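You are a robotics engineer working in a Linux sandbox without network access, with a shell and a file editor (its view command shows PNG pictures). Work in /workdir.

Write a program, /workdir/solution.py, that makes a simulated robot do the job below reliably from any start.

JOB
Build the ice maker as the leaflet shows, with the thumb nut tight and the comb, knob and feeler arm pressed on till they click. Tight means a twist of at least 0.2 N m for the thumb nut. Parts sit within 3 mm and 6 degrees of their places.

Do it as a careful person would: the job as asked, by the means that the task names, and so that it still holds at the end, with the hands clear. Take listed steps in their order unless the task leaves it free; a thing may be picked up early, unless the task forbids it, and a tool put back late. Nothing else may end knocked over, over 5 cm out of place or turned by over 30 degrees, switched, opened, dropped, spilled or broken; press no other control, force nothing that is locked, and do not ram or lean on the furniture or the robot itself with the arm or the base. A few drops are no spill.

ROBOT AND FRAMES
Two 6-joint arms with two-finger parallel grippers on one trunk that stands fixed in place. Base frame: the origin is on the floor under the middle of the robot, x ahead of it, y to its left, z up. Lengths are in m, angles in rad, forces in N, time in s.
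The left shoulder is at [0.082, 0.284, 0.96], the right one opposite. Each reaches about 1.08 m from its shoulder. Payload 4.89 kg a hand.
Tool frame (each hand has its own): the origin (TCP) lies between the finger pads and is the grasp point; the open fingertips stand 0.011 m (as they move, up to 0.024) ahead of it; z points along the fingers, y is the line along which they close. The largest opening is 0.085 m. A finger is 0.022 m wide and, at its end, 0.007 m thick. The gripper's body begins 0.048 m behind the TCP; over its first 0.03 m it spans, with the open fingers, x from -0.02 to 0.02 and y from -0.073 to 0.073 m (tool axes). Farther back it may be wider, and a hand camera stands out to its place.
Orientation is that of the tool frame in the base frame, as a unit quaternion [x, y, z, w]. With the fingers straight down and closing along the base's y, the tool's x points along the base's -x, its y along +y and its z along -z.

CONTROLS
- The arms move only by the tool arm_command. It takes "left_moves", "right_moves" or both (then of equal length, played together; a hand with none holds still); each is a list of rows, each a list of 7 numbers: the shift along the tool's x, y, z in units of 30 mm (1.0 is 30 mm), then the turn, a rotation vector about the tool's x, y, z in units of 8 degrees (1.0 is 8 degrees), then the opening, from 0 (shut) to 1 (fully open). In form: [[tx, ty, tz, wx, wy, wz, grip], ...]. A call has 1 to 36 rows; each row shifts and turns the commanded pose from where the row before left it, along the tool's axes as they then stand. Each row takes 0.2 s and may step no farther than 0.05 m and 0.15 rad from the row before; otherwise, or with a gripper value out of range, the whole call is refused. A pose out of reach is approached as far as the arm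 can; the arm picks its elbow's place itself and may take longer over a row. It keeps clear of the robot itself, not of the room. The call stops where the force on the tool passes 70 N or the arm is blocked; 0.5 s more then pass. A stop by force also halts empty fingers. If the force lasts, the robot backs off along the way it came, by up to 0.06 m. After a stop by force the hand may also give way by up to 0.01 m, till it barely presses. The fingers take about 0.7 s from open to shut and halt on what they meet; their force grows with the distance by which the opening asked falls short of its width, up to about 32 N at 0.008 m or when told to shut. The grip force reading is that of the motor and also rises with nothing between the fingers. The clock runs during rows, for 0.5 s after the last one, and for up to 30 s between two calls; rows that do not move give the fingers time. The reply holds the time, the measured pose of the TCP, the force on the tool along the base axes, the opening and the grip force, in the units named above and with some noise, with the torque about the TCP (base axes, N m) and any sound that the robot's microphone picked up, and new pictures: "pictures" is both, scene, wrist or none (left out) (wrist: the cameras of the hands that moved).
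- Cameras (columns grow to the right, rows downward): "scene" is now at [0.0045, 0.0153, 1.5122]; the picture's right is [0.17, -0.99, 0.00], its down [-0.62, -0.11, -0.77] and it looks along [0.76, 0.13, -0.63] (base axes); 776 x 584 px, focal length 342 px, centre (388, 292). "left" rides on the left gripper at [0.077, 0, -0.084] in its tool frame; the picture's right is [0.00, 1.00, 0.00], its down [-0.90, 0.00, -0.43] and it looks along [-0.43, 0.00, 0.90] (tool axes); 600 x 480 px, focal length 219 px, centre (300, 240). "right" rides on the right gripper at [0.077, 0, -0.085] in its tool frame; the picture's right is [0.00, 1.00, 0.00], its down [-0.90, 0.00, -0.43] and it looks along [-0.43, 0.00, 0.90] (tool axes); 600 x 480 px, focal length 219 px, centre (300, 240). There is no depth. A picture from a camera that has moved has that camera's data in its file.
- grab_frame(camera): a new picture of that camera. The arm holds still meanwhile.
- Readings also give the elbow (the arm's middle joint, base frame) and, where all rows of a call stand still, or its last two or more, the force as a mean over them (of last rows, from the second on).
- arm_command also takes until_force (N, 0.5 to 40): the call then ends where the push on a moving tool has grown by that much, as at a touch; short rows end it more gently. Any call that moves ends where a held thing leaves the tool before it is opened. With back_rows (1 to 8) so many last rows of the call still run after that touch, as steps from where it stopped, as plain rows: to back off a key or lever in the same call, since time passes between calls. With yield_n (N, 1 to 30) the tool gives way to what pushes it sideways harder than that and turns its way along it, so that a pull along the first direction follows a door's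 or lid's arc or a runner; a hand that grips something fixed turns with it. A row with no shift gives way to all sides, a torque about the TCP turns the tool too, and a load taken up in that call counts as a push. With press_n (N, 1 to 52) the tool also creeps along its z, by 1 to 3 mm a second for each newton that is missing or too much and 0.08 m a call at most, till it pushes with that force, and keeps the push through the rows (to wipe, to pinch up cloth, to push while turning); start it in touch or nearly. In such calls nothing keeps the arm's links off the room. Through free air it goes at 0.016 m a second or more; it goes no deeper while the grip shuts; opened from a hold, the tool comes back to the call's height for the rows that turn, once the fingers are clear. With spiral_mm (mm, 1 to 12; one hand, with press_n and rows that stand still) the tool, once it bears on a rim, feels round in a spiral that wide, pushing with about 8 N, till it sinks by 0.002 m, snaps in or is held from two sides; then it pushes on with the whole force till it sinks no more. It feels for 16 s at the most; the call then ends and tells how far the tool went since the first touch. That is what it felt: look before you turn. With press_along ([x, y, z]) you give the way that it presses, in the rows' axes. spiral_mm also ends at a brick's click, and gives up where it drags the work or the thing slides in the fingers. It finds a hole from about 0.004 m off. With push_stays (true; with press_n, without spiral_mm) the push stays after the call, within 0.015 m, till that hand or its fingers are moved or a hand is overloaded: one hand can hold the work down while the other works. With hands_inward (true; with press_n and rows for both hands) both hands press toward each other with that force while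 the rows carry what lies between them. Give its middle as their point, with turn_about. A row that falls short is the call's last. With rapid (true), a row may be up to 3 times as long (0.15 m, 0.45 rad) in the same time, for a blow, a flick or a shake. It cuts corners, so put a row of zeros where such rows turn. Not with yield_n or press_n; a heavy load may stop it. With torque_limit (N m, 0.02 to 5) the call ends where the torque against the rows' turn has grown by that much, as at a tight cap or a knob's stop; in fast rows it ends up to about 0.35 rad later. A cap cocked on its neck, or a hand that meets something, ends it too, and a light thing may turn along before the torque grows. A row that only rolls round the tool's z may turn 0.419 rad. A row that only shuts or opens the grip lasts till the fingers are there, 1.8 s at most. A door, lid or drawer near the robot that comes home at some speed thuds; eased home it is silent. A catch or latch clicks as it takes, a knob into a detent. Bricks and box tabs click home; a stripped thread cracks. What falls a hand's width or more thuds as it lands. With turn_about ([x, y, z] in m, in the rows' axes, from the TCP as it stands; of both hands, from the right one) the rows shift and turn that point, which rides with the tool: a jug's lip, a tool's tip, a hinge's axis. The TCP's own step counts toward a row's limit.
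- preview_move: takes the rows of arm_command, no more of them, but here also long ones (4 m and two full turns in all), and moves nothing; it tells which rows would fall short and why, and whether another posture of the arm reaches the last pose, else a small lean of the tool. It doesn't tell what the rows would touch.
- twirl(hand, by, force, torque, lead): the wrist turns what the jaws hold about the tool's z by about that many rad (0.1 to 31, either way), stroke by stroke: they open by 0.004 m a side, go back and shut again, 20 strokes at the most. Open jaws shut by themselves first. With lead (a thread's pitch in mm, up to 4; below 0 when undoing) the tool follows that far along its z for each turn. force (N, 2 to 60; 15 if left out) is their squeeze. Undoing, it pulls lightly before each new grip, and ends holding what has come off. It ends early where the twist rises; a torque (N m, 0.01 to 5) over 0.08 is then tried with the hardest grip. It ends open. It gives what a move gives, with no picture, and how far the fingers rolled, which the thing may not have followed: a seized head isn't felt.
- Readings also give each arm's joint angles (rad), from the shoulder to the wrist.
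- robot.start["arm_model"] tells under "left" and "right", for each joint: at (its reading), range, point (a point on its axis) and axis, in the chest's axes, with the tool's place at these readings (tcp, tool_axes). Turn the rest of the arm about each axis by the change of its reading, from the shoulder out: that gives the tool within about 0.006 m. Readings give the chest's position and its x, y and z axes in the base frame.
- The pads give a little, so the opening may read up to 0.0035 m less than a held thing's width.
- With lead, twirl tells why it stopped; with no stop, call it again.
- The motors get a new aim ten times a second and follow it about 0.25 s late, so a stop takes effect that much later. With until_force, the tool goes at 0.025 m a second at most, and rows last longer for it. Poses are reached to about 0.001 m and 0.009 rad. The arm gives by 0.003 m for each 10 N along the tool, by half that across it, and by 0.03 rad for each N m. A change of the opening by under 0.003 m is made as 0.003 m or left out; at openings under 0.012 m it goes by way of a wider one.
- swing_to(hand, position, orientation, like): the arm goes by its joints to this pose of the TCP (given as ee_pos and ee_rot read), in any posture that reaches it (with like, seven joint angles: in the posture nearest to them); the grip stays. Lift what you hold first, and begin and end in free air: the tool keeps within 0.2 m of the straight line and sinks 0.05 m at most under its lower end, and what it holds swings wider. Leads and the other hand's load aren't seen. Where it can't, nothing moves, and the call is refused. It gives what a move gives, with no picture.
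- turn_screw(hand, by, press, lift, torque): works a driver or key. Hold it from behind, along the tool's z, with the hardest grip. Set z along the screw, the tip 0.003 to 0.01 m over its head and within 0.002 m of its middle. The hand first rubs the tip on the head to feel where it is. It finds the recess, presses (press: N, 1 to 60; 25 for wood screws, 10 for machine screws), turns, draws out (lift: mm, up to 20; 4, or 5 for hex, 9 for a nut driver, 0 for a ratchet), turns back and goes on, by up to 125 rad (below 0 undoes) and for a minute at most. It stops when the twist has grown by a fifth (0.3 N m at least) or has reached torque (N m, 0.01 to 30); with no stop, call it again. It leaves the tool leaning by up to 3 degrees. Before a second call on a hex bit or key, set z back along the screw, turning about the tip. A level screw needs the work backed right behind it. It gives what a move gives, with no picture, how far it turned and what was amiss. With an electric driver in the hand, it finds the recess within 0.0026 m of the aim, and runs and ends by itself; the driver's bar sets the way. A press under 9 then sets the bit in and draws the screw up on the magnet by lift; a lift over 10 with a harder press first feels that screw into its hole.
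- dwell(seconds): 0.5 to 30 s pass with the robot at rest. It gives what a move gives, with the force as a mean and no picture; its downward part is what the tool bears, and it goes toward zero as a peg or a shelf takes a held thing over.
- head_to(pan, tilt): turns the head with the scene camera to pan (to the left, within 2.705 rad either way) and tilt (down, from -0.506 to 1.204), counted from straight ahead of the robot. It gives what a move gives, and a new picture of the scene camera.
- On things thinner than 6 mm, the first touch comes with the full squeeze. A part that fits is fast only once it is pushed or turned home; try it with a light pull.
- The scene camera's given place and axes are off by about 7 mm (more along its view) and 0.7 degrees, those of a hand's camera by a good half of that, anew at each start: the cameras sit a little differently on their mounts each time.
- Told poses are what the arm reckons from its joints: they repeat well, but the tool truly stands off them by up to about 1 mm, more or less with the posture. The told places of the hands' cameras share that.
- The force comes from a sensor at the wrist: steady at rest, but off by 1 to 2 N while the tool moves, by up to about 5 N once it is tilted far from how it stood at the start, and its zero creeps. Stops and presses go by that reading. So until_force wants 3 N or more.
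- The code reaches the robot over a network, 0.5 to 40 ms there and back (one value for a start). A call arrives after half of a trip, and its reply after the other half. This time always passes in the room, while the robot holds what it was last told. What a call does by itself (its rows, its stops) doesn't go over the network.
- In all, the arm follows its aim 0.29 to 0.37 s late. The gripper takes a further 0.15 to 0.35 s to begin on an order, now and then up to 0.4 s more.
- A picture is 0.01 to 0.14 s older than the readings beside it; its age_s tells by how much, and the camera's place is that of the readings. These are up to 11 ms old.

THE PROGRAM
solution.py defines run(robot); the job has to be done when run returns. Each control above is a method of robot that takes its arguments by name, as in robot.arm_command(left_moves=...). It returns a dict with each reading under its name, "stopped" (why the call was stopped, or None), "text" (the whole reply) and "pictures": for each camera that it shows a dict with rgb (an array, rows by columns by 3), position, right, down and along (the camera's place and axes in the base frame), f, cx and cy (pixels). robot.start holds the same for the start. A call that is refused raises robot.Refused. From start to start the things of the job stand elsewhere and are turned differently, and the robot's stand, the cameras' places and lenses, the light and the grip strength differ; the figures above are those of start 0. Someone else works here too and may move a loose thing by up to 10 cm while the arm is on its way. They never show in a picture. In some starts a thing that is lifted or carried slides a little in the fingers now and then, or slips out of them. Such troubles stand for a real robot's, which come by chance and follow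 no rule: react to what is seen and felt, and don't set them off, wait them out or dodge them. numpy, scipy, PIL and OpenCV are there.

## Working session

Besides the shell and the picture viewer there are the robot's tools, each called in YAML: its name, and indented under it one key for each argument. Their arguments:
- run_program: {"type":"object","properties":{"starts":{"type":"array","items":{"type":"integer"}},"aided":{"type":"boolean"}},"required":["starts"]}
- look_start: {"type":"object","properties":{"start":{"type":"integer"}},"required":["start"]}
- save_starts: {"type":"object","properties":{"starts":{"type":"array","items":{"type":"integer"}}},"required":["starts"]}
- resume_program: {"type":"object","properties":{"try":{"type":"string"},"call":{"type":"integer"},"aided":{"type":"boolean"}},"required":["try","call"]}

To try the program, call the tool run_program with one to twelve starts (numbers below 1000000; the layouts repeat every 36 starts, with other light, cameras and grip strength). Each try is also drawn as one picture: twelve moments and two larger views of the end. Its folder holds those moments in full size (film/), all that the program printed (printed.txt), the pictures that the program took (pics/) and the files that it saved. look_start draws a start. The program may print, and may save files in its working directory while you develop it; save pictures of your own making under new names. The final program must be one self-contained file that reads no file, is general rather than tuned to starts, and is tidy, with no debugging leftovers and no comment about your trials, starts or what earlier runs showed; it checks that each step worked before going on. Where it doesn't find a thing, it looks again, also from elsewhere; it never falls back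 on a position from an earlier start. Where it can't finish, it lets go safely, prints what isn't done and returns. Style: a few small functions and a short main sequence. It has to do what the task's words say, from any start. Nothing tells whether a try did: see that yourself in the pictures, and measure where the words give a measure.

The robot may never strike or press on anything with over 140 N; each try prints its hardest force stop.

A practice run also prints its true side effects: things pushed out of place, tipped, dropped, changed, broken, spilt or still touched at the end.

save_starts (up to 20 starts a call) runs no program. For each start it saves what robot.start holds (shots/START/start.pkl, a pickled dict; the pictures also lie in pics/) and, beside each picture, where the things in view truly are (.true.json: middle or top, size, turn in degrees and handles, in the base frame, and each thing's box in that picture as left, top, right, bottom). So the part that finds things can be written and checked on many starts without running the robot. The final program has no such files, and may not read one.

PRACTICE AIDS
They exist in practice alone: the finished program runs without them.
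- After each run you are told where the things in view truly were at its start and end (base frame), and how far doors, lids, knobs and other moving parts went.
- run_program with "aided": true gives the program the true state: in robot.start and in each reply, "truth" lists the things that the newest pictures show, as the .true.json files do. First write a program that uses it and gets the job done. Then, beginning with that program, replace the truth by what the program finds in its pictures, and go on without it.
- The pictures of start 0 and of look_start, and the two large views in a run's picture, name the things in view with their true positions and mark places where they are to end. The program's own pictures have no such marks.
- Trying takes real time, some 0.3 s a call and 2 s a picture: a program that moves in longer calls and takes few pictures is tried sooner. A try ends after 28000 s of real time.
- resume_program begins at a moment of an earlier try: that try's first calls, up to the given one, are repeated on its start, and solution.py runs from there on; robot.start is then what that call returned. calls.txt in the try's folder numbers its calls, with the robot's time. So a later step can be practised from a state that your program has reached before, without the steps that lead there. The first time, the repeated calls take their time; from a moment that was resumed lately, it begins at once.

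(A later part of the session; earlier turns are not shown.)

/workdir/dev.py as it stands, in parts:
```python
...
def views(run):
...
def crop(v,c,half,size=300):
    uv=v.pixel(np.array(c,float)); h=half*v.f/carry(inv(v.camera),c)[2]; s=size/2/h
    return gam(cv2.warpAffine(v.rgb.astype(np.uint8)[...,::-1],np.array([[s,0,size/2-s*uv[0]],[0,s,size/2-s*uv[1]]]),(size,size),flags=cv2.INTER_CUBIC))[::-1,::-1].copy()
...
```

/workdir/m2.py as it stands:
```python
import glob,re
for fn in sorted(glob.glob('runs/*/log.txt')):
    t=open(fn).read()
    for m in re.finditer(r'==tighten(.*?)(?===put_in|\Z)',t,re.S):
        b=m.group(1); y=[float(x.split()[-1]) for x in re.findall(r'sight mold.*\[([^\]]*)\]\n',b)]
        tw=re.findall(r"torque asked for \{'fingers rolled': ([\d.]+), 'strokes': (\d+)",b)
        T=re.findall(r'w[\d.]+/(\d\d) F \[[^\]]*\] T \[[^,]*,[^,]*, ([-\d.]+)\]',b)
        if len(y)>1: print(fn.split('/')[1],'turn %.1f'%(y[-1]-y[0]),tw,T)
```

```bash
cd /workdir && ls runs/050_start125 && grep -nE "^==|Trouble|detect|in_seat" runs/050_start125/log.txt | cut -c1-220 | sed -n 1,200p; python m2.py | tail -12
```

```text
calls.txt
film
film.png
held.pkl
log.txt
pics
printed.txt
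sight.pkl
solution.py
state.pkl
views0.pkl
views1.pkl
views2.pkl
views3.pkl
views4.pkl
5:==survey 0
26: detect mold 3 (array([835.09, -15.11, 884.73,  -0.09,   0.07, -90.07]), 0)
27: detect ejector rake 1 (array([689.7 , 290.54, 885.59,  -0.04,   0.01, -86.7 ]), 0)
28: detect stripper comb 5 (array([633.58, 220.32, 885.13,   0.02,  -0.04, -84.64]), 0)
29: detect drive module 1 (array([ 802.38, -268.13,  884.58,    0.07,   -0.08,  -84.29]), 0)
30: detect head cover 1 (array([ 772.34, -377.5 ,  885.05,   -0.14,   -0.17,  -73.83]), 0)
31: detect thermostat 1 (array([732.16, 183.92, 885.03,  -0.01,   0.01, 114.33]), 0)
32: detect feeler arm 2 (array([ 727.52, -180.3 ,  885.  ,    0.09,    0.  ,  -39.17]), 0)
33: detect fill cup 2 (array([ 825.18,  189.37,  885.57,    0.03,   -0.03, -101.92]), 0)
34: detect thumb nut 1 (array([ 746.03, -267.89,  884.93,   -0.  ,    0.  ,    4.16]), 0)
35: detect size knob 1 (array([ 702.11, -228.89,  885.3 ,   -0.  ,   -0.01,   -4.88]), 0)
36:==put_in 14 ejector rake
37:==pick 14 ejector rake ('left', 150, array([-39.4,   0. ,  26.8,   0. , 180. ,  -0. ]))
42: detect ejector rake 0
47: detect ejector rake 3 (array([689.78, 290.84, 885.36,   0.01,  -0.01, -86.76]), 0)
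56:==insert 26 left
80: in_seat ejector rake 0.58 1
81:==put_in 40 fill cup
82:==pick 40 mold ('right', 0, array([ 28.  ,   0.  ,  28.17,   0.  , 180.  ,  -0.  ]))
107:==pick 58 fill cup ('left', 0, array([   0.  ,   -0.  ,   45.37, -180.  ,    0.  ,    0.  ]))
112: detect fill cup 2 (array([ 825.07,  189.42,  885.09,    0.01,    0.  , -101.55]), 0)
117: detect fill cup 2 (array([ 825.24,  189.43,  885.29,   -0.01,    0.  , -101.54]), 0)
123:==insert 67 left
143: in_seat fill cup 0.68 1
144:==put_in 77 stripper comb
145:==pick 77 stripper comb ('left', 0, array([  -0.  ,   18.3 ,   32.73, -127.28,  127.28,    0.  ]))
162:==insert 89 left
182: in_seat stripper comb 0.89 1
183:==press 99 stripper comb
202: in_seat stripper comb 0.89 1
203:==put_in 112 thermostat
204:==shift 112 thermostat [816.75 -15.06 885.13  -0.12  -0.04 -89.89]
205:==pick 112 thermostat ('left', 0, array([  0.  ,   0.  ,  30.78, 155.88,  90.  ,  -0.  ]))
209: detect thermostat 1 (array([732.06, 184.23, 884.98,  -0.01,   0.01, 114.38]), 0)
214: detect thermostat 3 (array([732.43, 184.27, 884.99,  -0.  ,  -0.01, 114.29]), 0)
220:==set_down 120 left [720.   160.   885.     0.     0.   114.33]
231:==pick 127 thermostat ('right', 0, array([  0.  ,   0.  ,  30.78, 142.8 , 109.58,  -0.  ]))
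236: detect thermostat 1 (array([718.84, 159.84, 884.97,   0.01,  -0.02,  15.39]), 0)
241: detect thermostat 1 (array([667.27, 186.46, 885.01,  -0.03,  -0.  , 115.73]), 0)
243:Trouble: the thermostat has been moved.
244:==free_hands 132
251:==put_in 138 thermostat
252:==pick 138 thermostat ('right', 0, array([  0.  ,   0.  ,  30.78, 142.8 , 109.58,  -0.  ]))
256: detect thermostat 1 (array([667.32, 186.58, 884.99,  -0.  ,  -0.01,  26.15]), 0)
261: detect thermostat 1 (array([666.61, 186.39, 884.98,   0.  ,  -0.02, -63.11]), 0)
266:==insert 145 right
288: in_seat thermostat 0.5 1
289:==put_in 157 drive module
290:==pick 157 drive module ('right', 0, array([  -0.  ,   -0.  ,   48.09, -127.28,  127.28,    0.  ]))
302:==insert 164 right
322: in_seat drive module 0.73 1
323:==put_in 174 head cover
324:==pick 174 head cover ('right', 0, array([  -0.  ,   -0.  ,   42.91, -127.28,  127.28,    0.  ]))
337:==insert 182 right
339:Trouble: the head cover has slipped out of the fingers.
340:==free_hands 183
345:==hunt 187 head cover [ 779.69 -333.14  985.7    -0.07    0.05  -76.67]
358: detect head cover 8 (array([ 777.96, -302.57,  934.73,  -94.38, -129.74,  -20.08]), 157)
359: in_seat head cover 0.14 3
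372: detect head cover 3 (array([ 777.57, -302.  ,  932.08,  -94.41, -130.13,  -18.49]), 158)
373:==put_in 205 head cover
374:==shift 205 head cover [816.01 -15.14 884.72  -0.01   0.03 -89.98]
375:==pick 205 head cover ('right', 265, array([ -0.  , -42.01,  13.64, -31.3 , -31.3 , -85.99]))
388:==set_down 213 right [ 795.83 -319.71  937.    -89.64    9.39   -9.39]
410: detect head cover 4 (array([ 803.81, -282.44,  936.58,   89.8 ,   -9.27,   -9.19]), 90)
411:==shift 228 head cover [816.01 -15.14 884.72  -0.01   0.03 -89.98]
412:==pick 228 head cover ('right', 297, array([   0.  ,   38.95,   32.93,  104.09, -104.09,   37.89]))
425:==set_down 236 right [ 800.   -300.    885.      0.      0.    -11.75]
447: detect head cover 8 (array([ 773.2 , -295.61,  913.97,    9.78,   90.56,   -8.84]), 91)
448:==shift 251 head cover [816.01 -15.14 884.72  -0.01   0.03 -89.98]
449:==pick 251 head cover ('right', 265, array([-30.03,  53.42,  20.2 , -45.48,  97.52, -97.52]))
460:Trouble: the head cover could not be gripped properly.
461:==free_hands 257
466:==hunt 261 head cover [ 777.4  -296.54  913.1     9.84   90.51   -8.9 ]
479: detect head cover 1 (array([ 795.1 , -127.29,  938.28,   97.77, -103.21,   44.76]), 134)
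480: in_seat head cover 0.1 3
493: detect head cover 0
506: detect head cover 0
507: in_seat head cover 0.14 3
520: detect head cover 0
521: in_seat head cover 0.2 3
535: detect head cover 0
536: in_seat head cover 0.13 3
549: detect head cover 0
550: in_seat head cover 0.0 3
551:Trouble: the head cover is not to be seen.
552:==free_hands 316
555:==hunt 318 mold [816.01 -15.14 884.72  -0.01   0.03 -89.98]
569: detect mold 2 (array([815.87, -15.25, 884.33,  -0.38,   0.17, -89.97]), 0)
582: detect mold 1 (array([816.1 , -15.18, 884.67,  -0.3 ,   0.11, -89.94]), 0)
583:==hunt 337 head cover [ 777.4  -296.54  913.1     9.84   90.51   -8.9 ]
596: detect head cover 2 (array([ 772.25, -302.57,  912.23,  121.09,  -13.64,  119.89]), 91)
597: in_seat head cover 0.09 3
610: detect head cover 1 (array([ 772.92, -296.98,  908.23,   10.58,   89.18,   -8.58]), 90)
611:==put_in 355 head cover
612:==shift 355 head cover [816.1  -15.18 885.     0.     0.   -89.94]
613:==pick 355 head cover ('right', 265, array([-30.03,  53.42,  20.2 , -45.48,  97.52, -97.52]))
625:Trouble: the head cover could not be gripped properly.
626:==free_hands 362
631:==hunt 366 head cover [ 777.22 -295.83  908.31   10.73   89.17   -8.73]
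644: detect head cover 2 (array([ 771.78, -303.97,  911.49,  121.18,   -9.13,  115.92]), 92)
645: in_seat head cover 0.1 3
658: detect head cover 1 (array([ 772.46, -298.81,  908.42,   10.6 ,   88.89,   -8.81]), 89)
659:==put_in 384 head cover
660:==shift 384 head cover [816.1  -15.18 885.     0.     0.   -89.94]
661:==pick 384 head cover ('right', 265, array([-30.03,  53.42,  20.2 , -45.48,  97.52, -97.52]))
676:Trouble: the head cover could not be gripped properly.
677:==free_hands 394
682:==hunt 398 head cover [ 776.32 -299.67  908.48   10.72   88.87   -8.93]
695: detect head cover 6 (array([ 770.94, -307.07,  914.71,    9.42,   91.64,  -10.89]), 92)
696: in_seat head cover 0.08 3
709: detect head cover 0
722: detect head cover 0
735: detect head cover 0
736: in_seat head cover 0.16 3
749: detect head cover 0
750: in_seat head cover 0.23 3
764: detect head cover 0
765: in_seat head cover 0.13 3
778: detect head cover 0
779: in_seat head cover 0.0 3
780:Trouble: the head cover is not to be seen.
781:==free_hands 462
784:==hunt 464 mold [816.1  -15.18 885.     0.     0.   -89.94]
798: detect mold 2 (array([815.96, -15.35, 884.18,  -0.32,   0.17, -89.99]), 0)
811: detect mold 1 (array([816.12, -15.26, 884.6 ,  -0.17,   0.1 , -89.95]), 0)
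812:==hunt 483 head cover [ 776.32 -299.67  908.48   10.72   88.87   -8.93]
825: detect head cover 2 (array([ 771.19, -305.92,  911.91,  123.  ,  -14.58,  118.56]), 92)
826: in_seat head cover 0.08 3
839: detect head cover 1 (array([ 772.01, -300.35,  908.01,   10.91,   88.86,   -8.9 ]), 89)
840:==put_in 501 head cover
841:==shift 501 head cover [816.12 -15.26 885.     0.     0.   -89.95]
842:==pick 501 head cover ('right', 265, array([-30.03,  53.42,  20.2 , -45.48,  97.52, -97.52]))
855:Trouble: the head cover could not be gripped properly.
856:==free_hands 509
861:==hunt 513 head cover [ 776.27 -299.39  908.08   11.09   88.84   -9.08]
874: detect head cover 1 (array([ 977.3 , -279.98,  936.71,  -89.32,    3.5 ,   -3.51]), 89)
875: in_seat head cover 0.09 3
888: detect head cover 0
901: detect head cover 0
902: in_seat head cover 0.16 3
915: detect head cover 0
916: in_seat head cover 0.22 3
930: detect head cover 0
931: in_seat head cover 0.08 3
944: detect head cover 0
945: in_seat head cover 0.0 3
946:Trouble: the head cover is not to be seen.
947:==free_hands 568
950:==hunt 570 mold [816.12 -15.26 885.     0.     0.   -89.95]
964: detect mold 2 (array([816.09, -15.27, 884.38,  -0.28,   0.22, -89.95]), 0)
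977: detect mold 1 (array([816.  , -15.33, 884.7 ,  -0.28,   0.18, -89.96]), 0)
978:==hunt 589 head cover [ 776.27 -299.39  908.08   11.09   88.84   -9.08]
991: detect head cover 1 (array([ 769.74, -307.35,  911.88,  120.59,  -13.39,  120.53]), 90)
992: in_seat head cover 0.08 3
1005: detect head cover 2 (array([ 771.43, -301.97,  907.85,   10.92,   89.2 ,   -9.02]), 90)
1006:==put_in 607 head cover
1007:==shift 607 head cover [816.   -15.33 885.     0.     0.   -89.96]
1008:==pick 607 head cover ('right', 265, array([-30.03,  53.42,  20.2 , -45.48,  97.52, -97.52]))
1019:Trouble: the head cover could not be gripped properly.
1020:==free_hands 613
1025:==hunt 617 head cover [ 775.35 -302.87  907.95   11.24   89.16   -9.33]
1038: detect head cover 0
1039: in_seat head cover 0.1 3
1052: detect head cover 1 (array([ 790.5 , -166.77,  947.53,   99.8 ,   95.31,  -43.91]), 131)
1053: in_seat head cover 0.15 3
1066: detect head cover 0
1079: detect head cover 0
1080: in_seat head cover 0.21 3
1094: detect head cover 0
1095: in_seat head cover 0.12 3
1108: detect head cover 4 (array([575.15, 342.36, 931.34,  -2.02, 134.53,  -1.06]), 135)
1109: in_seat head cover 0.0 3
1122: detect head cover 0
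1123:Trouble: the head cover is not to be seen.
1124:==free_hands 681
1127:==hunt 683 mold [816.   -15.33 885.     0.     0.   -89.96]
1141: detect mold 2 (array([816.02, -15.26, 884.33,  -0.24,   0.2 , -89.97]), 0)
1154: detect mold 1 (array([816.15, -15.18, 884.68,  -0.23,   0.22, -89.95]), 0)
1155:==hunt 702 head cover [ 775.35 -302.87  907.95   11.24   89.16   -9.33]
1168: detect head cover 1 (array([ 812.91, -148.61,  933.62,   87.86,  -95.72,   54.01]), 121)
1169: in_seat head cover 0.1 3
1182: detect head cover 0
1195: detect head cover 1 (array([ 809.17, -166.58,  947.49,   94.14, -102.64,   47.05]), 131)
1196: in_seat head cover 0.15 3
1209: detect head cover 0
1222: detect head cover 3 (array([ 798.4 , -309.56,  924.69,  178.44,  -20.95,   -2.58]), 178)
1223: in_seat head cover 0.2 3
1236: detect head cover 8 (array([ 797.45, -308.97,  925.06,  178.77,  -20.66,   -0.34]), 180)
1237:==put_in 756 head cover
1238:==shift 756 head cover [816.15 -15.18 885.     0.     0.   -89.95]
1239:==pick 756 head cover ('right', 265, array([  0.  ,  42.01,  13.64,  31.3 , -31.3 ,  85.99]))
1251:==set_down 763 right [ 804.6  -280.38  937.     89.57  -10.35  -10.35]
1274: detect head cover 5 (array([ 804.33, -282.61,  936.91,   89.65,  -10.46,  -10.47]), 90)
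1275:==shift 779 head cover [816.15 -15.18 885.     0.     0.   -89.95]
1276:==pick 779 head cover ('right', 297, array([   0.  ,   38.95,   32.93,  104.09, -104.09,   37.89]))
1289:==set_down 787 right [ 800.   -300.    885.      0.      0.    -13.33]
1317: detect head cover 14 (array([ 800.01, -298.66,  884.72,    0.01,   -0.05,  -12.73]), 0)
1318:==pick 808 head cover ('right', 0, array([  -0.  ,   -0.  ,   42.91, -127.28,  127.28,    0.  ]))
1330:==insert 815 right
033_start4 turn -7.5 [('3.508', '4')] [('36', '0.04'), ('36', '-0.18')]
033_start9 turn -4.5 [('4.852', '4')] [('44', '-0.05'), ('44', '-0.22')]
036_start116 turn 2.0 [('3.979', '4')] [('42', '-0.06'), ('42', '-0.25')]
036_start117 turn -16.2 [('3.962', '5')] [('35', '0.03'), ('35', '-0.27')]
036_start118 turn -4.2 [('3.927', '4')] [('51', '0.09'), ('50', '-0.16')]
036_start119 turn -4.4 [('4.276', '4')] [('41', '0.01'), ('40', '-0.36')]
036_start120 turn 1.4 [('4.189', '4')] [('52', '0.1'), ('52', '-0.1')]
036_start121 turn 2.9 [('3.962', '4')] [('47', '-0.02'), ('47', '-0.14')]
050_start122 turn 0.0 [('3.491', '4')] [('37', '-0.05'), ('37', '-0.15')]
050_start123 turn 0.1 [('3.979', '4')] [('42', '0.0'), ('42', '-0.16')]
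050_start124 turn -0.6 [('4.067', '4')] [('42', '0.13'), ('42', '-0.15')]
050_start125 turn 2.2 [('3.56', '4')] [('50', '0.01'), ('49', '-0.22')]
```

View /workdir/runs/050_start125/film.png

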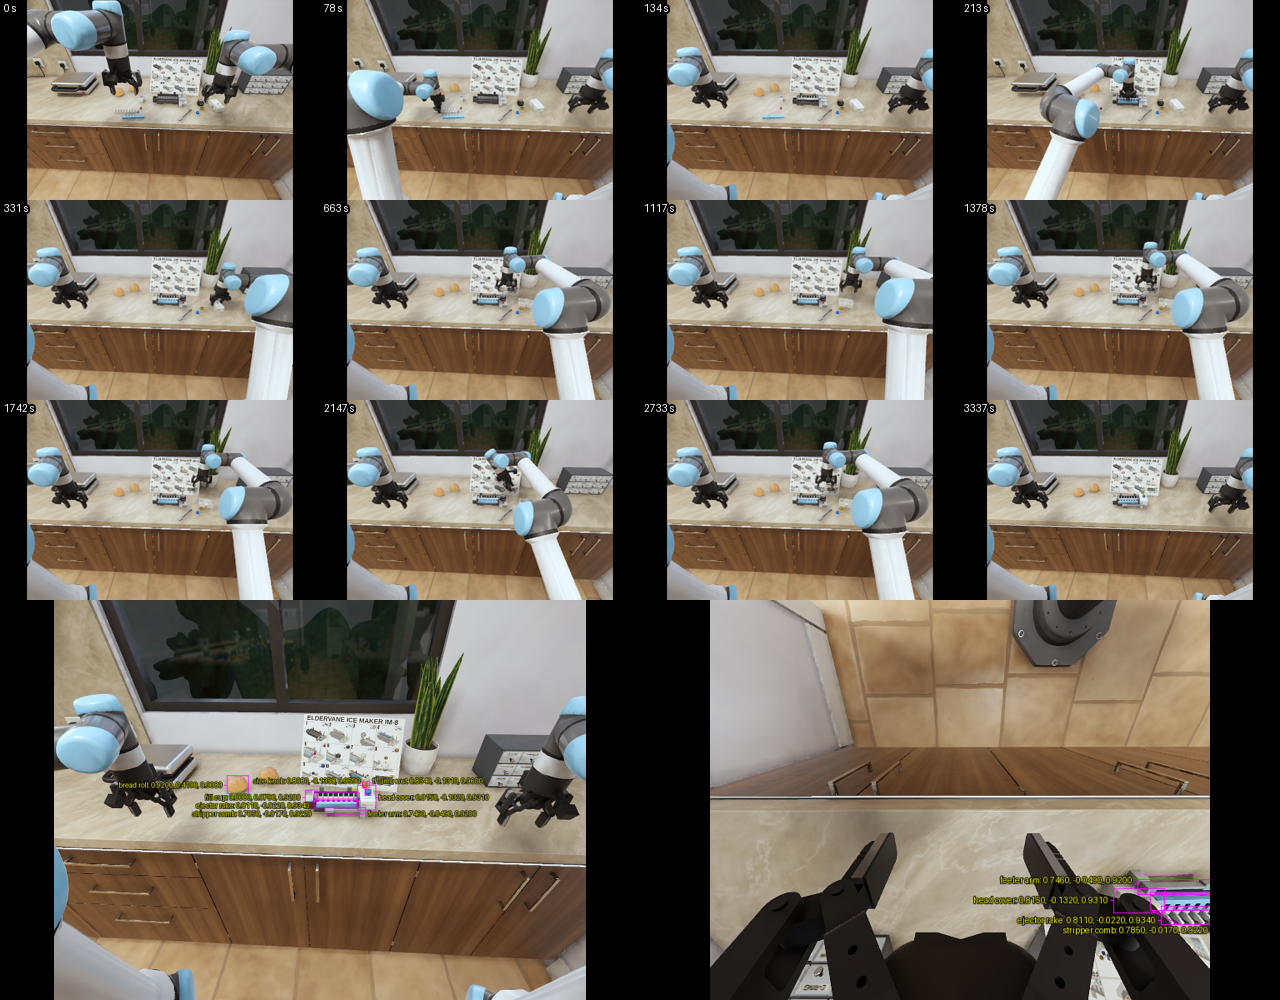

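```bash
cd /workdir && sed -n 337,480p runs/050_start125/log.txt | cut -c1-200; cat dev.py | head -80
```

```text
==insert 182 right
    183 r 334.2 [ 780.3 -333.  1028.7] [-0.   0.  13.3] w0.0/18 F [-0.4 -0.3 -0.4] T [0.03, -0.06, 0.0] stopped in row 5 (right hand): the held thing left the tool; the commanded pose is now the measu
Trouble: the head cover has slipped out of the fingers.
==free_hands 183
    184 l 335.1 [ 519.8  480.  1077.9] [-0.5 -0.   0.1] w85.1/0 F [0.  0.  0.2] T [0.0, 0.02, 0.02]  
    185 r 336.3 [ 780.3 -333.1 1028.6] [ 0.1 -0.1 13.3] w8.0/0 F [-0.3 -0.2 -0.7] T [0.05, -0.04, 0.0]  
    186 r 337.3 [ 780.3 -333.1 1028.6] [ 0.1 -0.1 13.3] w8.0/0 F [-0.3  0.  -0.5] T [0.01, -0.03, 0.01]  
    187 r 338.9 [ 780.3 -333.1 1028.6] [ 0.1 -0.1 13.3] w85.1/0 F [-0.5 -0.1 -0.6] T [0.04, -0.07, 0.0]  
==hunt 187 head cover [ 779.69 -333.14  985.7    -0.07    0.05  -76.67]
    188 r 340.4 [ 817.  -333.2 1035.1] [ 0.   0.1 -0.2] w85.1/0 F [-0.9 -0.3 -0.2] T [0.04, -0.12, 0.03]  
    189 r 341.2 [ 817.1 -333.2 1035. ] [ 0.1 -0.  -0.1] w85.1/0 F [-1.  -0.2 -0.3] T [0.03, -0.13, 0.01]  
    190 r 342.0 [ 817.  -333.2 1035. ] [ 0.1 -0.   0. ] w85.1/0 F [-0.7 -0.3 -0.3] T [0.04, -0.09, 0.01]  
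  view 45
    191 r 345.2 [ 798.6 -300.7 1035.4] [-0.   0.  60.5] w85.1/0 F [-0.2 -0.2 -0.6] T [0.04, -0.02, 0.03]  
    192 r 346.1 [ 798.7 -300.7 1034.5] [ 0.  -0.  59.9] w85.1/0 F [-0.3 -0.4 -0.8] T [0.05, -0.05, 0.02]  
    193 r 346.9 [ 798.7 -300.7 1034.4] [ 0.1  0.1 60. ] w85.1/0 F [-0.4 -0.2 -0.6] T [0.02, -0.05, 0.02]  
  view 46
    194 r 352.0 [ 798. -365. 1035.] [ -0.2  -0.4 -60.2] w85.1/0 F [-0.3  0.5 -0.2] T [-0.06, -0.03, 0.01]  
    195 r 352.8 [ 798.2 -366.5 1034.7] [ -0.2   0.1 -60.3] w85.1/0 F [-0.7  0.   0. ] T [0.02, -0.07, 0.0]  
    196 r 353.6 [ 798.2 -366.5 1034.8] [ -0.2   0.1 -60.3] w85.1/0 F [-0.6  0.3 -0.6] T [-0.03, -0.06, 0.0]  
  view 47
 detect head cover 8 (array([ 777.96, -302.57,  934.73,  -94.38, -129.74,  -20.08]), 157)
 in_seat head cover 0.14 3
    197 r 386.8 [ 791.8 -294.3 1008.9] [-0.1  0.1 -0.1] w85.1/0 F [-0.7 -0.6 -0.3] T [0.09, -0.1, -0.01]  
    198 r 388.6 [ 792.3 -295.4  980.1] [-0.1  0.1  0.3] w85.1/0 F [-0.7 -0.7 -0.1] T [0.09, -0.08, 0.02]  
    199 r 389.4 [ 792.3 -295.3  980.3] [-0.1  0.1  0.3] w85.1/0 F [-0.6 -0.3 -0.2] T [0.04, -0.08, 0.02]  
  view 48
    200 r 392.7 [ 783.7 -280.5 1009.5] [ 0.4  0.1 59.9] w85.1/0 F [-0.9 -0.3 -0.3] T [0.06, -0.12, 0.01]  
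    201 r 394.5 [ 783.8 -281.6  979.8] [ 0.4  0.1 59.8] w85.1/0 F [-1.3 -0.1 -0.2] T [0.02, -0.18, 0.02]  
    202 r 395.3 [ 783.8 -281.5  979.9] [ 0.4  0.1 59.8] w85.1/0 F [-0.9  0.1  0. ] T [-0.01, -0.13, 0.02]  
  view 49
    203 r 400.4 [ 784.7 -308.9 1008.5] [ -0.3   0.  -59.9] w85.1/0 F [-0.6  0.3 -0.2] T [-0.04, -0.05, 0.03]  
    204 r 402.1 [ 783.8 -308.7  979.9] [ -0.3   0.  -59.7] w85.1/0 F [-0.8  0.3 -0.3] T [-0.04, -0.09, 0.02]  
    205 r 402.9 [ 783.7 -308.7  980. ] [ -0.3   0.  -59.7] w85.1/0 F [-0.7 -0.1 -0.3] T [0.02, -0.08, 0.02]  
  view 50
 detect head cover 3 (array([ 777.57, -302.  ,  932.08,  -94.41, -130.13,  -18.49]), 158)
==put_in 205 head cover
==shift 205 head cover [816.01 -15.14 884.72  -0.01   0.03 -89.98]
==pick 205 head cover ('right', 265, array([ -0.  , -42.01,  13.64, -31.3 , -31.3 , -85.99]))
    206 r 436.8 [ 653.7 -385.  1032.1] [ 30.2 -33.3   9.6] w85.1/0 F [-1.6 -0.8  0.8] T [0.0, -0.07, 0.0]  
    207 r 437.6 [ 653.7 -385.  1032. ] [ 30.2 -33.3   9.6] w85.1/0 F [-1.9 -0.6  0.7] T [-0.01, -0.1, -0.04]  
  view 51
 sight head cover 0.7 d [-0.19 -0.78 -0.04 -0.05  0.01  0.27] [ 776.89 -302.43  932.66  -94.72 -129.89  -18.49]
    208 r 439.1 [ 717.6 -326.9  944.6] [ 30.1 -32.9   9.8] w62.4/0 F [-1.7 -0.9  0.9] T [0.0, -0.08, -0.01]  
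    209 r 439.9 [ 717.5 -327.1  944.5] [ 30.  -33.1   9.7] w62.4/0 F [-1.3 -1.   0.9] T [0.0, -0.03, 0.01]  
  view 52
 sight head cover 0.53 d [ 0.06  0.45  0.05  0.   -0.01 -0.1 ] [ 777.29 -302.21  932.63  -94.61 -129.99  -18.5 ]
    210 r 440.8 [ 717.4 -325.8  945.3] [ 30.  -33.1   9.7] w62.4/0 F [-1.3 -1.2  0.7] T [0.04, -0.05, 0.03]  
    211 r 441.7 [ 717.4 -326.8  945.4] [ 30.5 -33.1   9.4] w62.4/0 F [-1.3 -1.3  0. ] T [0.09, -0.11, 0.03]  
    212 r 444.7 [ 735.3 -310.1  919.9] [ 30.  -33.    9.7] w62.4/0 F [-1.7 -0.4  0.7] T [-0.05, -0.11, -0.03]  
    213 r 446.7 [ 735.2 -310.3  919.9] [ 30.1 -32.9   9.7] w54.1/49 F [-1.3 -0.8  0.7] T [-0.02, -0.11, -0.03]  
==set_down 213 right [ 795.83 -319.71  937.    -89.64    9.39   -9.39]
    214 r 451.9 [ 798.7 -305.8 1109.7] [  49.   -10.3 -101.6] w54.1/50 F [-1.9 -1.2  0.2] T [0.05, -0.09, -0.16]  
    215 r 452.8 [ 798.7 -305.7 1109.8] [  48.9  -10.3 -101.6] w54.1/50 F [-2.1 -1.2  0.1] T [0.05, -0.11, -0.19]  
  view 53
 held head cover 0.93 d [ 0.45 -0.07  1.04  0.09  0.84 -0.18] [ 796.42 -317.97 1066.56  -88.9     8.69   -9.33]
    216 r 455.7 [ 798.6 -306.3  986.4] [  48.2  -10.3 -102.1] w54.1/50 F [-1.8 -1.2  0.3] T [0.03, -0.1, -0.13]  
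    217 r 457.8 [ 798.4 -307.3  980.2] [  48.4  -10.2 -102.2] w54.1/50 F [-1.5 -1.   1.7] T [0.02, -0.07, -0.14] stopped in row 7 (right hand): the force on the tool changed by as much as was asked; t
 lowered head cover 0.1 [-0.2  -0.1  -0.27  0.18  0.    0.15]
    218 r 459.4 [ 798.4 -307.3  980.2] [  48.3  -10.3 -102.2] w62.7/0 F [-1.9 -1.2  1.3] T [-0.02, -0.08, -0.14]  
    219 r 461.2 [ 785.6 -364.5 1030.6] [  48.4  -10.2 -102.2] w62.7/0 F [-1.9 -1.1  1.4] T [-0.03, -0.08, -0.16]  
    220 r 466.5 [ 816.9 -300.  1008.7] [-0.3  0.2 -0.3] w84.8/0 F [-0.5 -0.1 -0.3] T [0.03, -0.04, 0.02]  
    221 r 468.2 [ 816.  -300.1  980.5] [ 0.2 -0.3  0.1] w84.8/0 F [-0.4  0.2 -0.2] T [-0.02, -0.03, 0.03]  
    222 r 469.1 [ 816.  -300.2  980.1] [ 0.2 -0.3  0.1] w84.8/0 F [-0.5  0.  -0.1] T [0.01, -0.05, 0.02]  
  view 54
    223 r 472.3 [ 808.4 -286.4 1020. ] [ 0.1  0.2 60.1] w84.8/0 F [-0.2 -0.3 -0.6] T [0.05, -0.02, 0.01]  
    224 r 473.1 [ 808.6 -285.3 1019.8] [ 0.1  0.2 60. ] w84.8/0 F [ 0.3 -0.1 -1.1] T [0.02, 0.05, 0.01]  
    225 r 474.0 [ 808.6 -285.4 1019.8] [ 0.1  0.2 60. ] w84.8/0 F [ 0.1 -0.2 -0.7] T [0.03, 0.01, 0.0]  
  view 55
    226 r 479.0 [ 808.5 -313.8 1020.1] [ -0.3  -0.1 -60. ] w84.8/0 F [-0.6  0.3 -0.3] T [-0.05, -0.06, 0.0]  
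    227 r 479.9 [ 807.5 -314.2 1020.1] [  0.1  -0.1 -60. ] w84.8/0 F [-0.3  0.2 -0.5] T [-0.03, 0.0, 0.0]  
    228 r 480.7 [ 807.4 -314.2 1020.1] [  0.1  -0.1 -60. ] w84.8/0 F [-0.5  0.4 -0.4] T [-0.05, -0.04, 0.01]  
  view 56
 detect head cover 4 (array([ 803.81, -282.44,  936.58,   89.8 ,   -9.27,   -9.19]), 90)
==shift 228 head cover [816.01 -15.14 884.72  -0.01   0.03 -89.98]
==pick 228 head cover ('right', 297, array([   0.  ,   38.95,   32.93,  104.09, -104.09,   37.89]))
    229 r 516.5 [ 783.8 -378.5 1030.1] [ 49.3 -10.2  78.1] w84.8/0 F [-1.5 -1.5  1.1] T [0.05, -0.05, -0.11]  
    230 r 517.3 [ 783.8 -378.5 1030. ] [ 49.2 -10.1  78. ] w84.8/0 F [-1.7 -1.3  1.2] T [0.0, -0.06, -0.14]  
  view 57
 sight head cover 0.53 d [-3.36 -0.24 -2.02  0.02  5.9  -0.02] [ 800.93 -279.79  936.89   90.08   -4.63   -4.56]
    231 r 519.3 [ 795.1 -339.4  998. ] [49.6 -5.3 84.2] w62.1/0 F [-2.  -1.5  1.3] T [0.03, -0.12, -0.17]  
    232 r 520.1 [ 795.1 -339.4  998. ] [49.6 -5.3 84.2] w62.1/0 F [-2.  -1.5  1.4] T [0.02, -0.12, -0.16]  
  view 58
 sight head cover 0.53 d [ 1.29  0.17  1.24  0.03 -2.9   0.  ] [ 802.09 -281.15  937.06   90.01   -6.91   -6.84]
    233 r 521.9 [ 793.4 -340.5  997.7] [49.8 -7.6 81.4] w62.1/0 F [-2.1 -1.3  0.8] T [0.05, -0.12, -0.17]  
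    234 r 522.7 [ 792.6 -340.5  998.8] [49.8 -7.5 81.6] w62.1/0 F [-1.9 -1.   0.8] T [0.01, -0.1, -0.16]  
    235 r 525.7 [ 797.4 -314.6  977. ] [49.8 -8.  80.9] w62.1/0 F [-2.4 -1.3  0.4] T [0.1, -0.17, -0.2]  
    236 r 527.5 [ 797.4 -314.6  976.8] [49.6 -8.1 80.9] w54.7/48 F [-2.  -1.3  0.8] T [0.06, -0.13, -0.18]  
==set_down 236 right [ 800.   -300.    885.      0.      0.    -11.75]
    237 r 531.5 [ 807.7 -259.7 1048.5] [-39.4   7.8  78.6] w54.1/47 F [0.3 1.8 0.7] T [-0.1, 0.01, 0.01]  
    238 r 532.4 [ 807.6 -260.1 1048.1] [-39.3   7.9  78.6] w54.1/47 F [-0.3  1.5  0.4] T [-0.1, -0.06, 0.06]  
  view 59
 held head cover 0.52 d [ 0.85 -0.06  1.26  0.14  0.62 -0.11] [ 799.56 -300.85 1014.48   -0.82    0.07  -11.18]
    239 r 535.4 [ 808.  -260.   925.3] [-38.3   8.1  77.9] w54.1/47 F [-0.4  1.   0.8] T [0.0, -0.08, 0.04]  
    240 r 537.7 [ 808.3 -260.6  918.6] [-38.4   8.3  77.9] w54.1/47 F [0.1 0.6 6.6] T [0.05, 0.11, 0.01]  
 lowered head cover -0.57 [-0.04 -0.81 -0.57 -0.05  0.04 -0.18]
    241 r 539.3 [ 808.3 -260.6  918.6] [-38.4   8.3  78. ] w62.7/0 F [-0.3  1.1  1.2] T [-0.03, -0.05, 0.04]  
    242 r 542.1 [ 828.2 -166.7 1031.8] [-34.6  -1.6  74.5] w62.7/0 F [0.3 0.4 0.6] T [-0.03, 0.0, -0.04]  
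    243 r 546.6 [ 816.2 -300.9 1009.5] [ 0.1  0.1 -0.1] w84.8/0 F [-0.7 -0.5 -0.4] T [0.09, -0.08, 0.0]  
    244 r 549.1 [ 816.1 -299.8  959.9] [ 0.1  0.1 -0.1] w84.8/0 F [-0.8  0.  -0.5] T [0.01, -0.08, 0.03]  
    245 r 550.0 [ 816.1 -299.9  960. ] [ 0.1  0.1 -0.1] w84.8/0 F [-0.6 -0.1 -0.3] T [0.01, -0.06, 0.04]  
  view 60
    246 r 553.2 [ 808.3 -285.7 1008.7] [-0.1 -0.2 60. ] w84.8/0 F [-0.5 -0.4 -0.9] T [0.07, -0.06, 0.01]  
    247 r 555.8 [ 808.  -285.6  960. ] [-0.1 -0.2 60. ] w84.8/0 F [-0.5  0.  -0.2] T [0.01, -0.06, 0.03]  
    248 r 556.6 [ 807.8 -285.6  960.1] [-0.1 -0.2 60. ] w84.8/0 F [-0.7  0.   0.2] T [0.01, -0.07, 0.02]  
  view 61
    249 r 561.7 [ 808.3 -313.8 1008.7] [  0.    0.3 -60. ] w84.8/0 F [ 0.1  0.  -0.4] T [0.0, 0.04, 0.01]  
    250 r 564.3 [ 808.5 -314.6  959.8] [  0.    0.3 -59.9] w84.8/0 F [-0.6  0.1 -0.1] T [-0.01, -0.06, 0.02]  
    251 r 565.1 [ 808.4 -314.6  959.8] [  0.    0.3 -59.9] w84.8/0 F [-0.6  0.2  0.2] T [-0.02, -0.06, 0.02]  
  view 62
 detect head cover 8 (array([ 773.2 , -295.61,  913.97,    9.78,   90.56,   -8.84]), 91)
==shift 251 head cover [816.01 -15.14 884.72  -0.01   0.03 -89.98]
==pick 251 head cover ('right', 265, array([-30.03,  53.42,  20.2 , -45.48,  97.52, -97.52]))
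    252 r 600.5 [ 820.8 -174.5 1034.6] [-35.4   0.7  75. ] w84.8/0 F [0.2 1.1 0.9] T [-0.07, 0.01, -0.01]  
    253 r 601.3 [ 820.9 -174.6 1034.5] [-35.4   0.7  75. ] w84.8/0 F [0.1 0.9 0.9] T [-0.05, -0.01, 0.0]  
  view 63
 sight head cover 0.5 d [ 0.03  2.54  2.64  0.1  -0.05  0.  ] [ 776.31 -293.66  913.08    9.85   90.51   -8.92]
    254 r 602.6 [ 811.  -230.4  963.3] [-38.4   8.8  78.5] w48.0/0 F [-0.2  0.8  1.4] T [-0.01, -0.04, 0.01]  
    255 r 603.4 [ 811.2 -230.4  963. ] [-38.4   8.8  78.4] w48.0/0 F [0.  0.8 1.3] T [0.0, -0.03, 0.01]  
  view 64
 sight head cover 0.54 d [-0.05 -2.6   1.66 -0.02  0.    0.  ] [ 777.4  -296.54  913.08    9.84   90.51   -8.9 ]
    256 r 604.3 [ 812.4 -233.5  962.4] [-38.4   8.8  78.4] w48.0/0 F [0.  0.8 1.3] T [0.0, -0.04, 0.01]  
    257 r 606.7 [ 809.8 -245.   948.6] [-38.4   8.8  78.4] w48.0/0 F [-0.2  0.8  1. ] T [-0.04, -0.05, 0.01] stopped in row 9 (right hand): the force on the tool changed by as much as was asked; the c
Trouble: the head cover could not be gripped properly.
==free_hands 257
    258 l 607.5 [ 519.6  480.  1078. ] [-0.5 -0.   0.1] w85.1/0 F [-0.7 -0.1  0.2] T [0.03, -0.08, 0.01]  
    259 r 608.7 [ 809.8 -245.   948.6] [-38.4   8.8  78.4] w56.0/0 F [0.1 1.1 1. ] T [-0.07, -0.02, 0.0]  
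    260 r 611.2 [ 825.5 -175.6 1033.8] [-35.6   0.9  75.5] w56.0/0 F [0.  0.8 0.8] T [-0.07, -0.01, -0.02]  
    261 r 612.6 [ 825.4 -175.5 1034. ] [-35.6   0.9  75.5] w84.8/0 F [-0.2  1.   0.6] T [-0.11, -0.02, 0.0]  
==hunt 261 head cover [ 777.4  -296.54  913.1     9.84   90.51   -8.9 ]
    262 r 616.4 [ 834.6 -301.2 1033.8] [ 0.5 -0.1  0.1] w84.8/0 F [-1.1 -0.5 -0.2] T [0.06, -0.14, 0.0]  
    263 r 617.2 [ 834.6 -300.3 1035. ] [ 0.  -0.1  0.2] w84.8/0 F [-0.5 -0.1 -0.4] T [0.0, -0.06, -0.01]  
    264 r 618.0 [ 834.6 -300.2 1034.9] [ 0.  -0.1  0.2] w84.8/0 F [-0.2 -0.4 -0.3] T [0.06, -0.02, 0.01]  
  view 65
    265 r 621.3 [ 816.4 -267.8 1035.2] [-0.3 -0.2 59.8] w84.8/0 F [-0.3 -0.3 -0.6] T [0.03, -0.05, 0.01]  
    266 r 622.1 [ 815.9 -268.1 1035.3] [-0.3  0.2 59.7] w84.8/0 F [-0.3 -0.5 -0.9] T [0.08, -0.03, 0.02]  
    267 r 623.0 [ 815.9 -268.1 1035.2] [-0.2  0.3 59.7] w84.8/0 F [-0.3 -0.4 -0.7] T [0.06, -0.03, 0.02]  
  view 66
    268 r 628.0 [ 816.4 -333.5 1034.7] [  0.2   0.1 -59.9] w84.8/0 F [-0.9 -0.4 -0.2] T [0.05, -0.12, 0.01]  
    269 r 628.8 [ 815.2 -333.4 1035. ] [  0.3  -0.3 -59.9] w84.8/0 F [-0.5 -0.5 -0.4] T [0.07, -0.04, 0.01]  
    270 r 629.6 [ 815.3 -333.4 1035. ] [  0.3  -0.3 -59.9] w84.8/0 F [-0.4 -0.5 -0.3] T [0.08, -0.04, 0.01]  
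  view 67
 detect head cover 1 (array([ 795.1 , -127.29,  938.28,   97.77, -103.21,   44.76]), 134)
 in_seat head cover 0.1 3
import sol as S, pickle, cv2, numpy as np, glob, time
from sol import *
from sheet import tile,gam
np.set_printoptions(suppress=True,linewidth=200,precision=2)
LAY=pickle.load(open('/workdir/layouts.pkl','rb'))
NAMES={'mold':('ice mold',(-13.3,10.6)),'ejector rake':('ejector rake',(-6.5,0)),'fill cup':('fill cup',(-7,0)),'stripper comb':('stripper comb',(0,-9)),'thermostat':('mold thermostat',(0,0)),'drive module':('drive module',(4.5,0)),'head cover':('head cover',(0,0)),'thumb nut':('thumb nut',(0,0)),'size knob':('size knob',(0,0)),'feeler arm':('feeler arm',(66,0))}
def truth(start):
    L=LAY[start%36]; out={}
    for p in (MOLD,)+STEPS:
        n,o=NAMES[p.name]; t=L['things'].get(n) if p is not MOLD else dict(centre=L['mold'],yaw=-90)
        if t: out[p]=flat(t['centre'][0]*1e3,t['centre'][1]*1e3,885,t['yaw'])@flat(*o)
    return out
def ov(start):
    P=pickle.load(open(f'/workdir/data/ov/{start}.pkl','rb')); V=[]; M={}
    for i,p in enumerate(P):
        p['rgb']=cv2.imdecode(p['rgb'],1)
        if i%5==0: M[p['side']]=calibrate(p)
        else: V.append(View(p,p['tcp']*1e3,M[p['side']],85))
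    return V,M
STARTS=[37, 39, 41, 42, 48, 51, 56, 60, 63, 65, 67, 70]
def overlay(v,items,size=500,half=None,others=(),centre=None):
    E=[v.across(*e) for e in (v.edges_of(s,T,[o for o in list(items)+list(others) if o[0] is not s]) for s,T in items) if len(e[0])]
    if not E: return np.zeros((size,size,3),np.uint8)
    uv=np.vstack([e[0] for e in E]); n=np.vstack([e[1] for e in E]); u0=E[0][0]
    c=(u0.min(0)+u0.max(0))/2 if centre is None else v.pixel(np.array(centre)); h=half or np.ptp(u0,axis=0).max()/2+10; s=size/2/h
    im=gam(cv2.warpAffine(v.rgb.astype(np.uint8)[...,::-1],np.array([[s,0,size/2-s*c[0]],[0,s,size/2-s*c[1]]]),(size,size),flags=cv2.INTER_CUBIC))
    off,g=v.nearest_edge(uv,n,1.5)
    for q,o,gg in zip((uv-c)*s+size/2,off,g): cv2.circle(im,tuple((q*16).round().astype(int).tolist()),14,(0,255,0) if abs(o)<.6 and gg>3 else (0,0,255),-1,cv2.LINE_AA,4)
    return im[::-1,::-1].copy()
def err(A,B):
    D=inv(A)@B; return np.r_[D[:3,3],turn_of(D)]
def views(run):
    V=[]
    for fn in sorted(glob.glob(f'/workdir/runs/{run}/views*.pkl'),key=lambda f:(len(f),f)):
        f=open(fn,'rb')
        while True:
            try: p,tcp,m,w=pickle.load(f)
            except EOFError: break
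            p['rgb']=cv2.imdecode(p['rgb'],1); V.append(View(p,tcp,m,w))
    return V
PN={p.name:p for p in (MOLD,)+STEPS}
def state(run,call):
    S_=pickle.load(open(f'/workdir/runs/{run}/state.pkl','rb')); s=S_[max(k for k in S_ if k<=call)]
    L=Layout([]); L.where={PN[k]:T for k,T in s['where'].items()}; L.built={PN[k]:T for k,T in s['built'].items()}; return L
def helds(run,kind='held'):
    f=open(f'/workdir/runs/{run}/{kind}.pkl','rb'); out=[]
    while True:
        try: n,name,b4,aft,th=pickle.load(f)
        except EOFError: return out
        out.append((n,PN[name],b4,aft,[(PN[k].shape,T) for k,T in th]))
def P6(*v): return pose(v[:3],v[3:])
def thaw(d):
    v=View.__new__(View); v.rgb=cv2.imdecode(d['rgb'],1).astype(np.float32); v.f=d['f']; v.centre=d['centre']; v.tool=d['tool']; v.camera=d['camera']; v.hand=hand_shape(d['width']),v.tool; return v
def freeze(v): return dict(rgb=cv2.imencode('.png',v.rgb.astype(np.uint8))[1],f=v.f,centre=v.centre,tool=v.tool,camera=v.camera,width=[k for k in range(86) if hand_shape(k) is v.hand[0]][0])
def crop(v,c,half,size=300):
    uv=v.pixel(np.array(c,float)); h=half*v.f/carry(inv(v.camera),c)[2]; s=size/2/h
    return gam(cv2.warpAffine(v.rgb.astype(np.uint8)[...,::-1],np.array([[s,0,size/2-s*uv[0]],[0,s,size/2-s*uv[1]]]),(size,size),flags=cv2.INTER_CUBIC))[::-1,::-1].copy()
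def drops(): return sum((pickle.load(open('/workdir/data/drops%s.pkl'%k,'rb')) for k in 'AB'),[])
def nearest_twin(part, T, like):
    yaw = yaw_of(inv(T) @ like)
    return T @ flat(yaw=part.period * round(yaw / part.period) if part.period else yaw)
def falls():
    out=[]
    for run in sorted(glob.glob('/workdir/runs/02[89]_start*')):
        for d in pickle.load(open(run+'/drops.pkl','rb')):
            d['run']=run.split('/')[-1]; d['t']=[t for t in d['truth'] if t][-1]; d['c']=np.array(d['t']['centre'])*1e3; d['P']=PN[d['part']]
            d['others']=[(PN[k].shape,T) for k,T in d['others']]; out.append(d)
    return out
_RAW={}
def fall_views(d):
    if d['run'] not in _RAW:
        _RAW.clear(); L=[]
        for fn in sorted(glob.glob(f"/workdir/runs/{d['run']}/views*.pkl")):
            f=open(fn,'rb')
            while True:
                try: L.append(pickle.load(f))
                except EOFError: break
        _RAW[d['run']]=L
    V=[]
    for p,tcp,m,w in _RAW[d['run']][d['views']:d['views']+6]:
```

```bash
cd /workdir && cat sheet.py | head -20; OMP_NUM_THREADS=1 python - <<'E'
from dev import *
V=views('050_start125')
ims=[crop(V[i],(800,-300,905),90,330) for i in (45,48,50,53,54,55,57,59,60,61,62,65)]
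cv2.imwrite('t1.png',np.vstack([np.hstack(ims[i:i+4]) for i in (0,4,8)]))
E
```

```text
from lib import *
import sys
def crop(p,t,half,size=500):
    uv=proj(p,t); d=(np.array(t)-p['position'])@p['along']; h=half*p['f']/d; k=size/2/h
    M=np.array([[k,0,size/2-k*uv[0]],[0,k,size/2-k*uv[1]]])
    return cv2.warpAffine(p['rgb'][...,::-1],M,(size,size),flags=cv2.INTER_CUBIC)[::-1,::-1].copy()
def tile(ims,n):
    ims=list(ims)
    while len(ims)%n: ims.append(0*ims[0])
    return np.vstack([np.hstack(ims[i:i+n]) for i in range(0,len(ims),n)])
def gam(im,g=0.7): return (255*(im/255.)**g).astype(np.uint8)
if __name__=='__main__':
    P=pickle.load(open('runs/005_start0/P.pkl','rb'))
    T={n:t['centre'] for n,t in pickle.load(open('layouts.pkl','rb'))[0]['things'].items()}
    T.update(dict([('mold_end',[0.785,0.22,0.915]),('mold_mid',[0.785,0.13,0.915]),('mold_head',[0.77,0.02,0.92])]))
    H={'mold_end':.055,'mold_mid':.11,'mold_head':.08,'fill cup':.045,'feeler arm':.09,'ejector rake':.11,'stripper comb':.09,'mold thermostat':.02,'thumb nut':.022,'size knob':.022,'drive module':.045,'head cover':.075}
    for n in T:
        ims=[]
        for i,p in enumerate(P):
            if p['name']==n:
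```

View /workdir/t1.png

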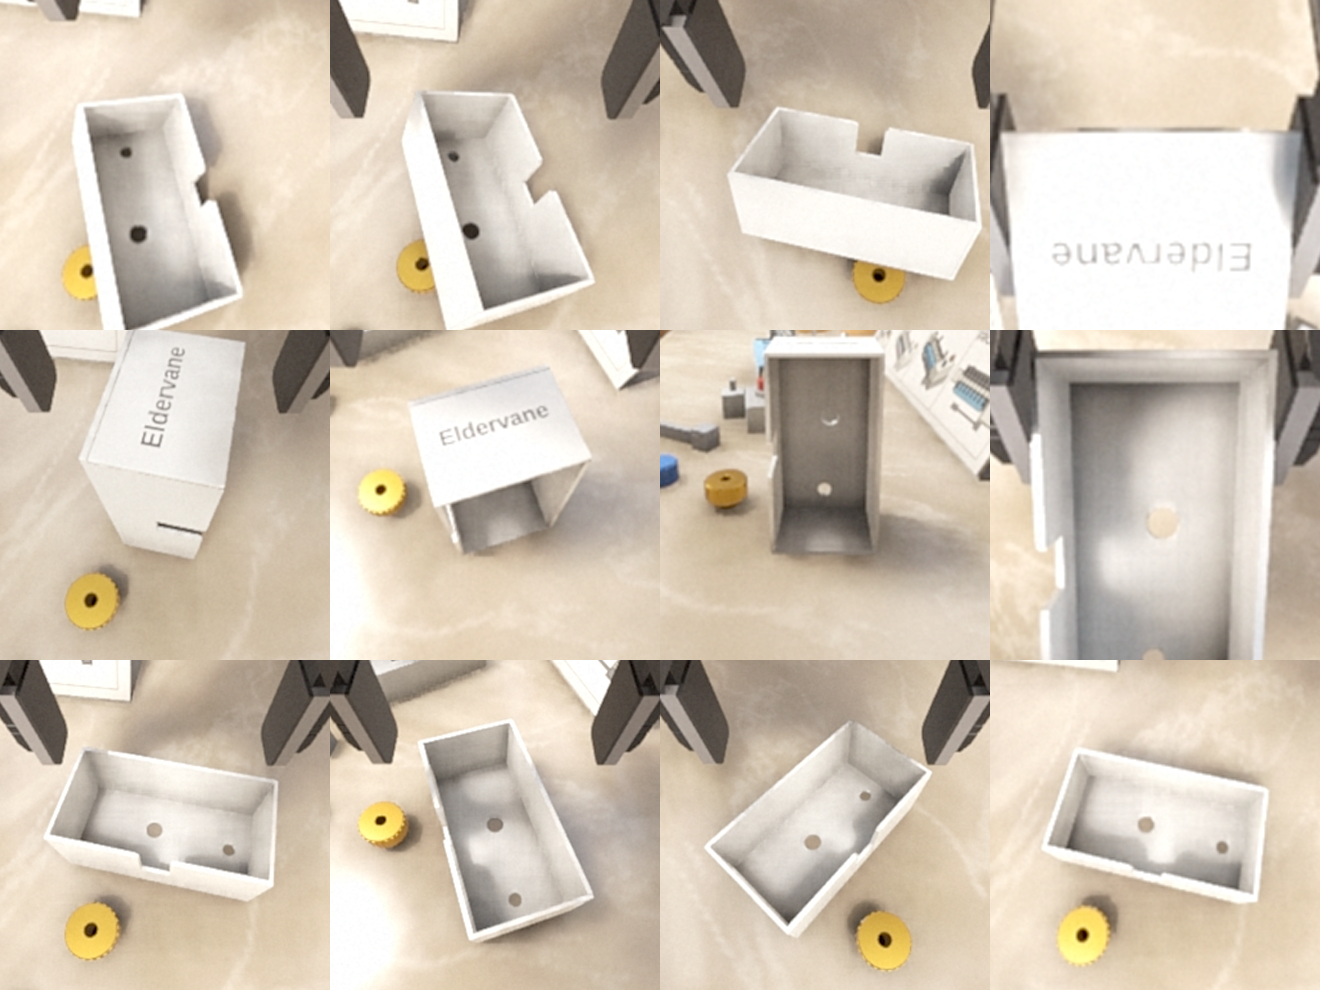

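```bash
cd /workdir && sed -n 80,140p dev.py; ls -t *.py | head -30; grep -l "falls()" *.py
```

```text
    for p,tcp,m,w in _RAW[d['run']][d['views']:d['views']+6]:
        p=dict(p); p['rgb']=cv2.imdecode(p['rgb'],1); V.append(View(p,tcp,m,w))
    return V[:3],V[3:]
solution.py
sol.py
x6.py
sv2.py
dev.py
m5.py
m4.py
m3.py
x5.py
mkx.py
m2.py
m1.py
q16.py
sol2.py
t1.py
r1.py
x3.py
t3.py
t2.py
e.py
t.py
q15.py
q14.py
n3.py
n2.py
n1.py
x4.py
e7.py
q13.py
q12.py
dev.py
n2.py
n3.py
```

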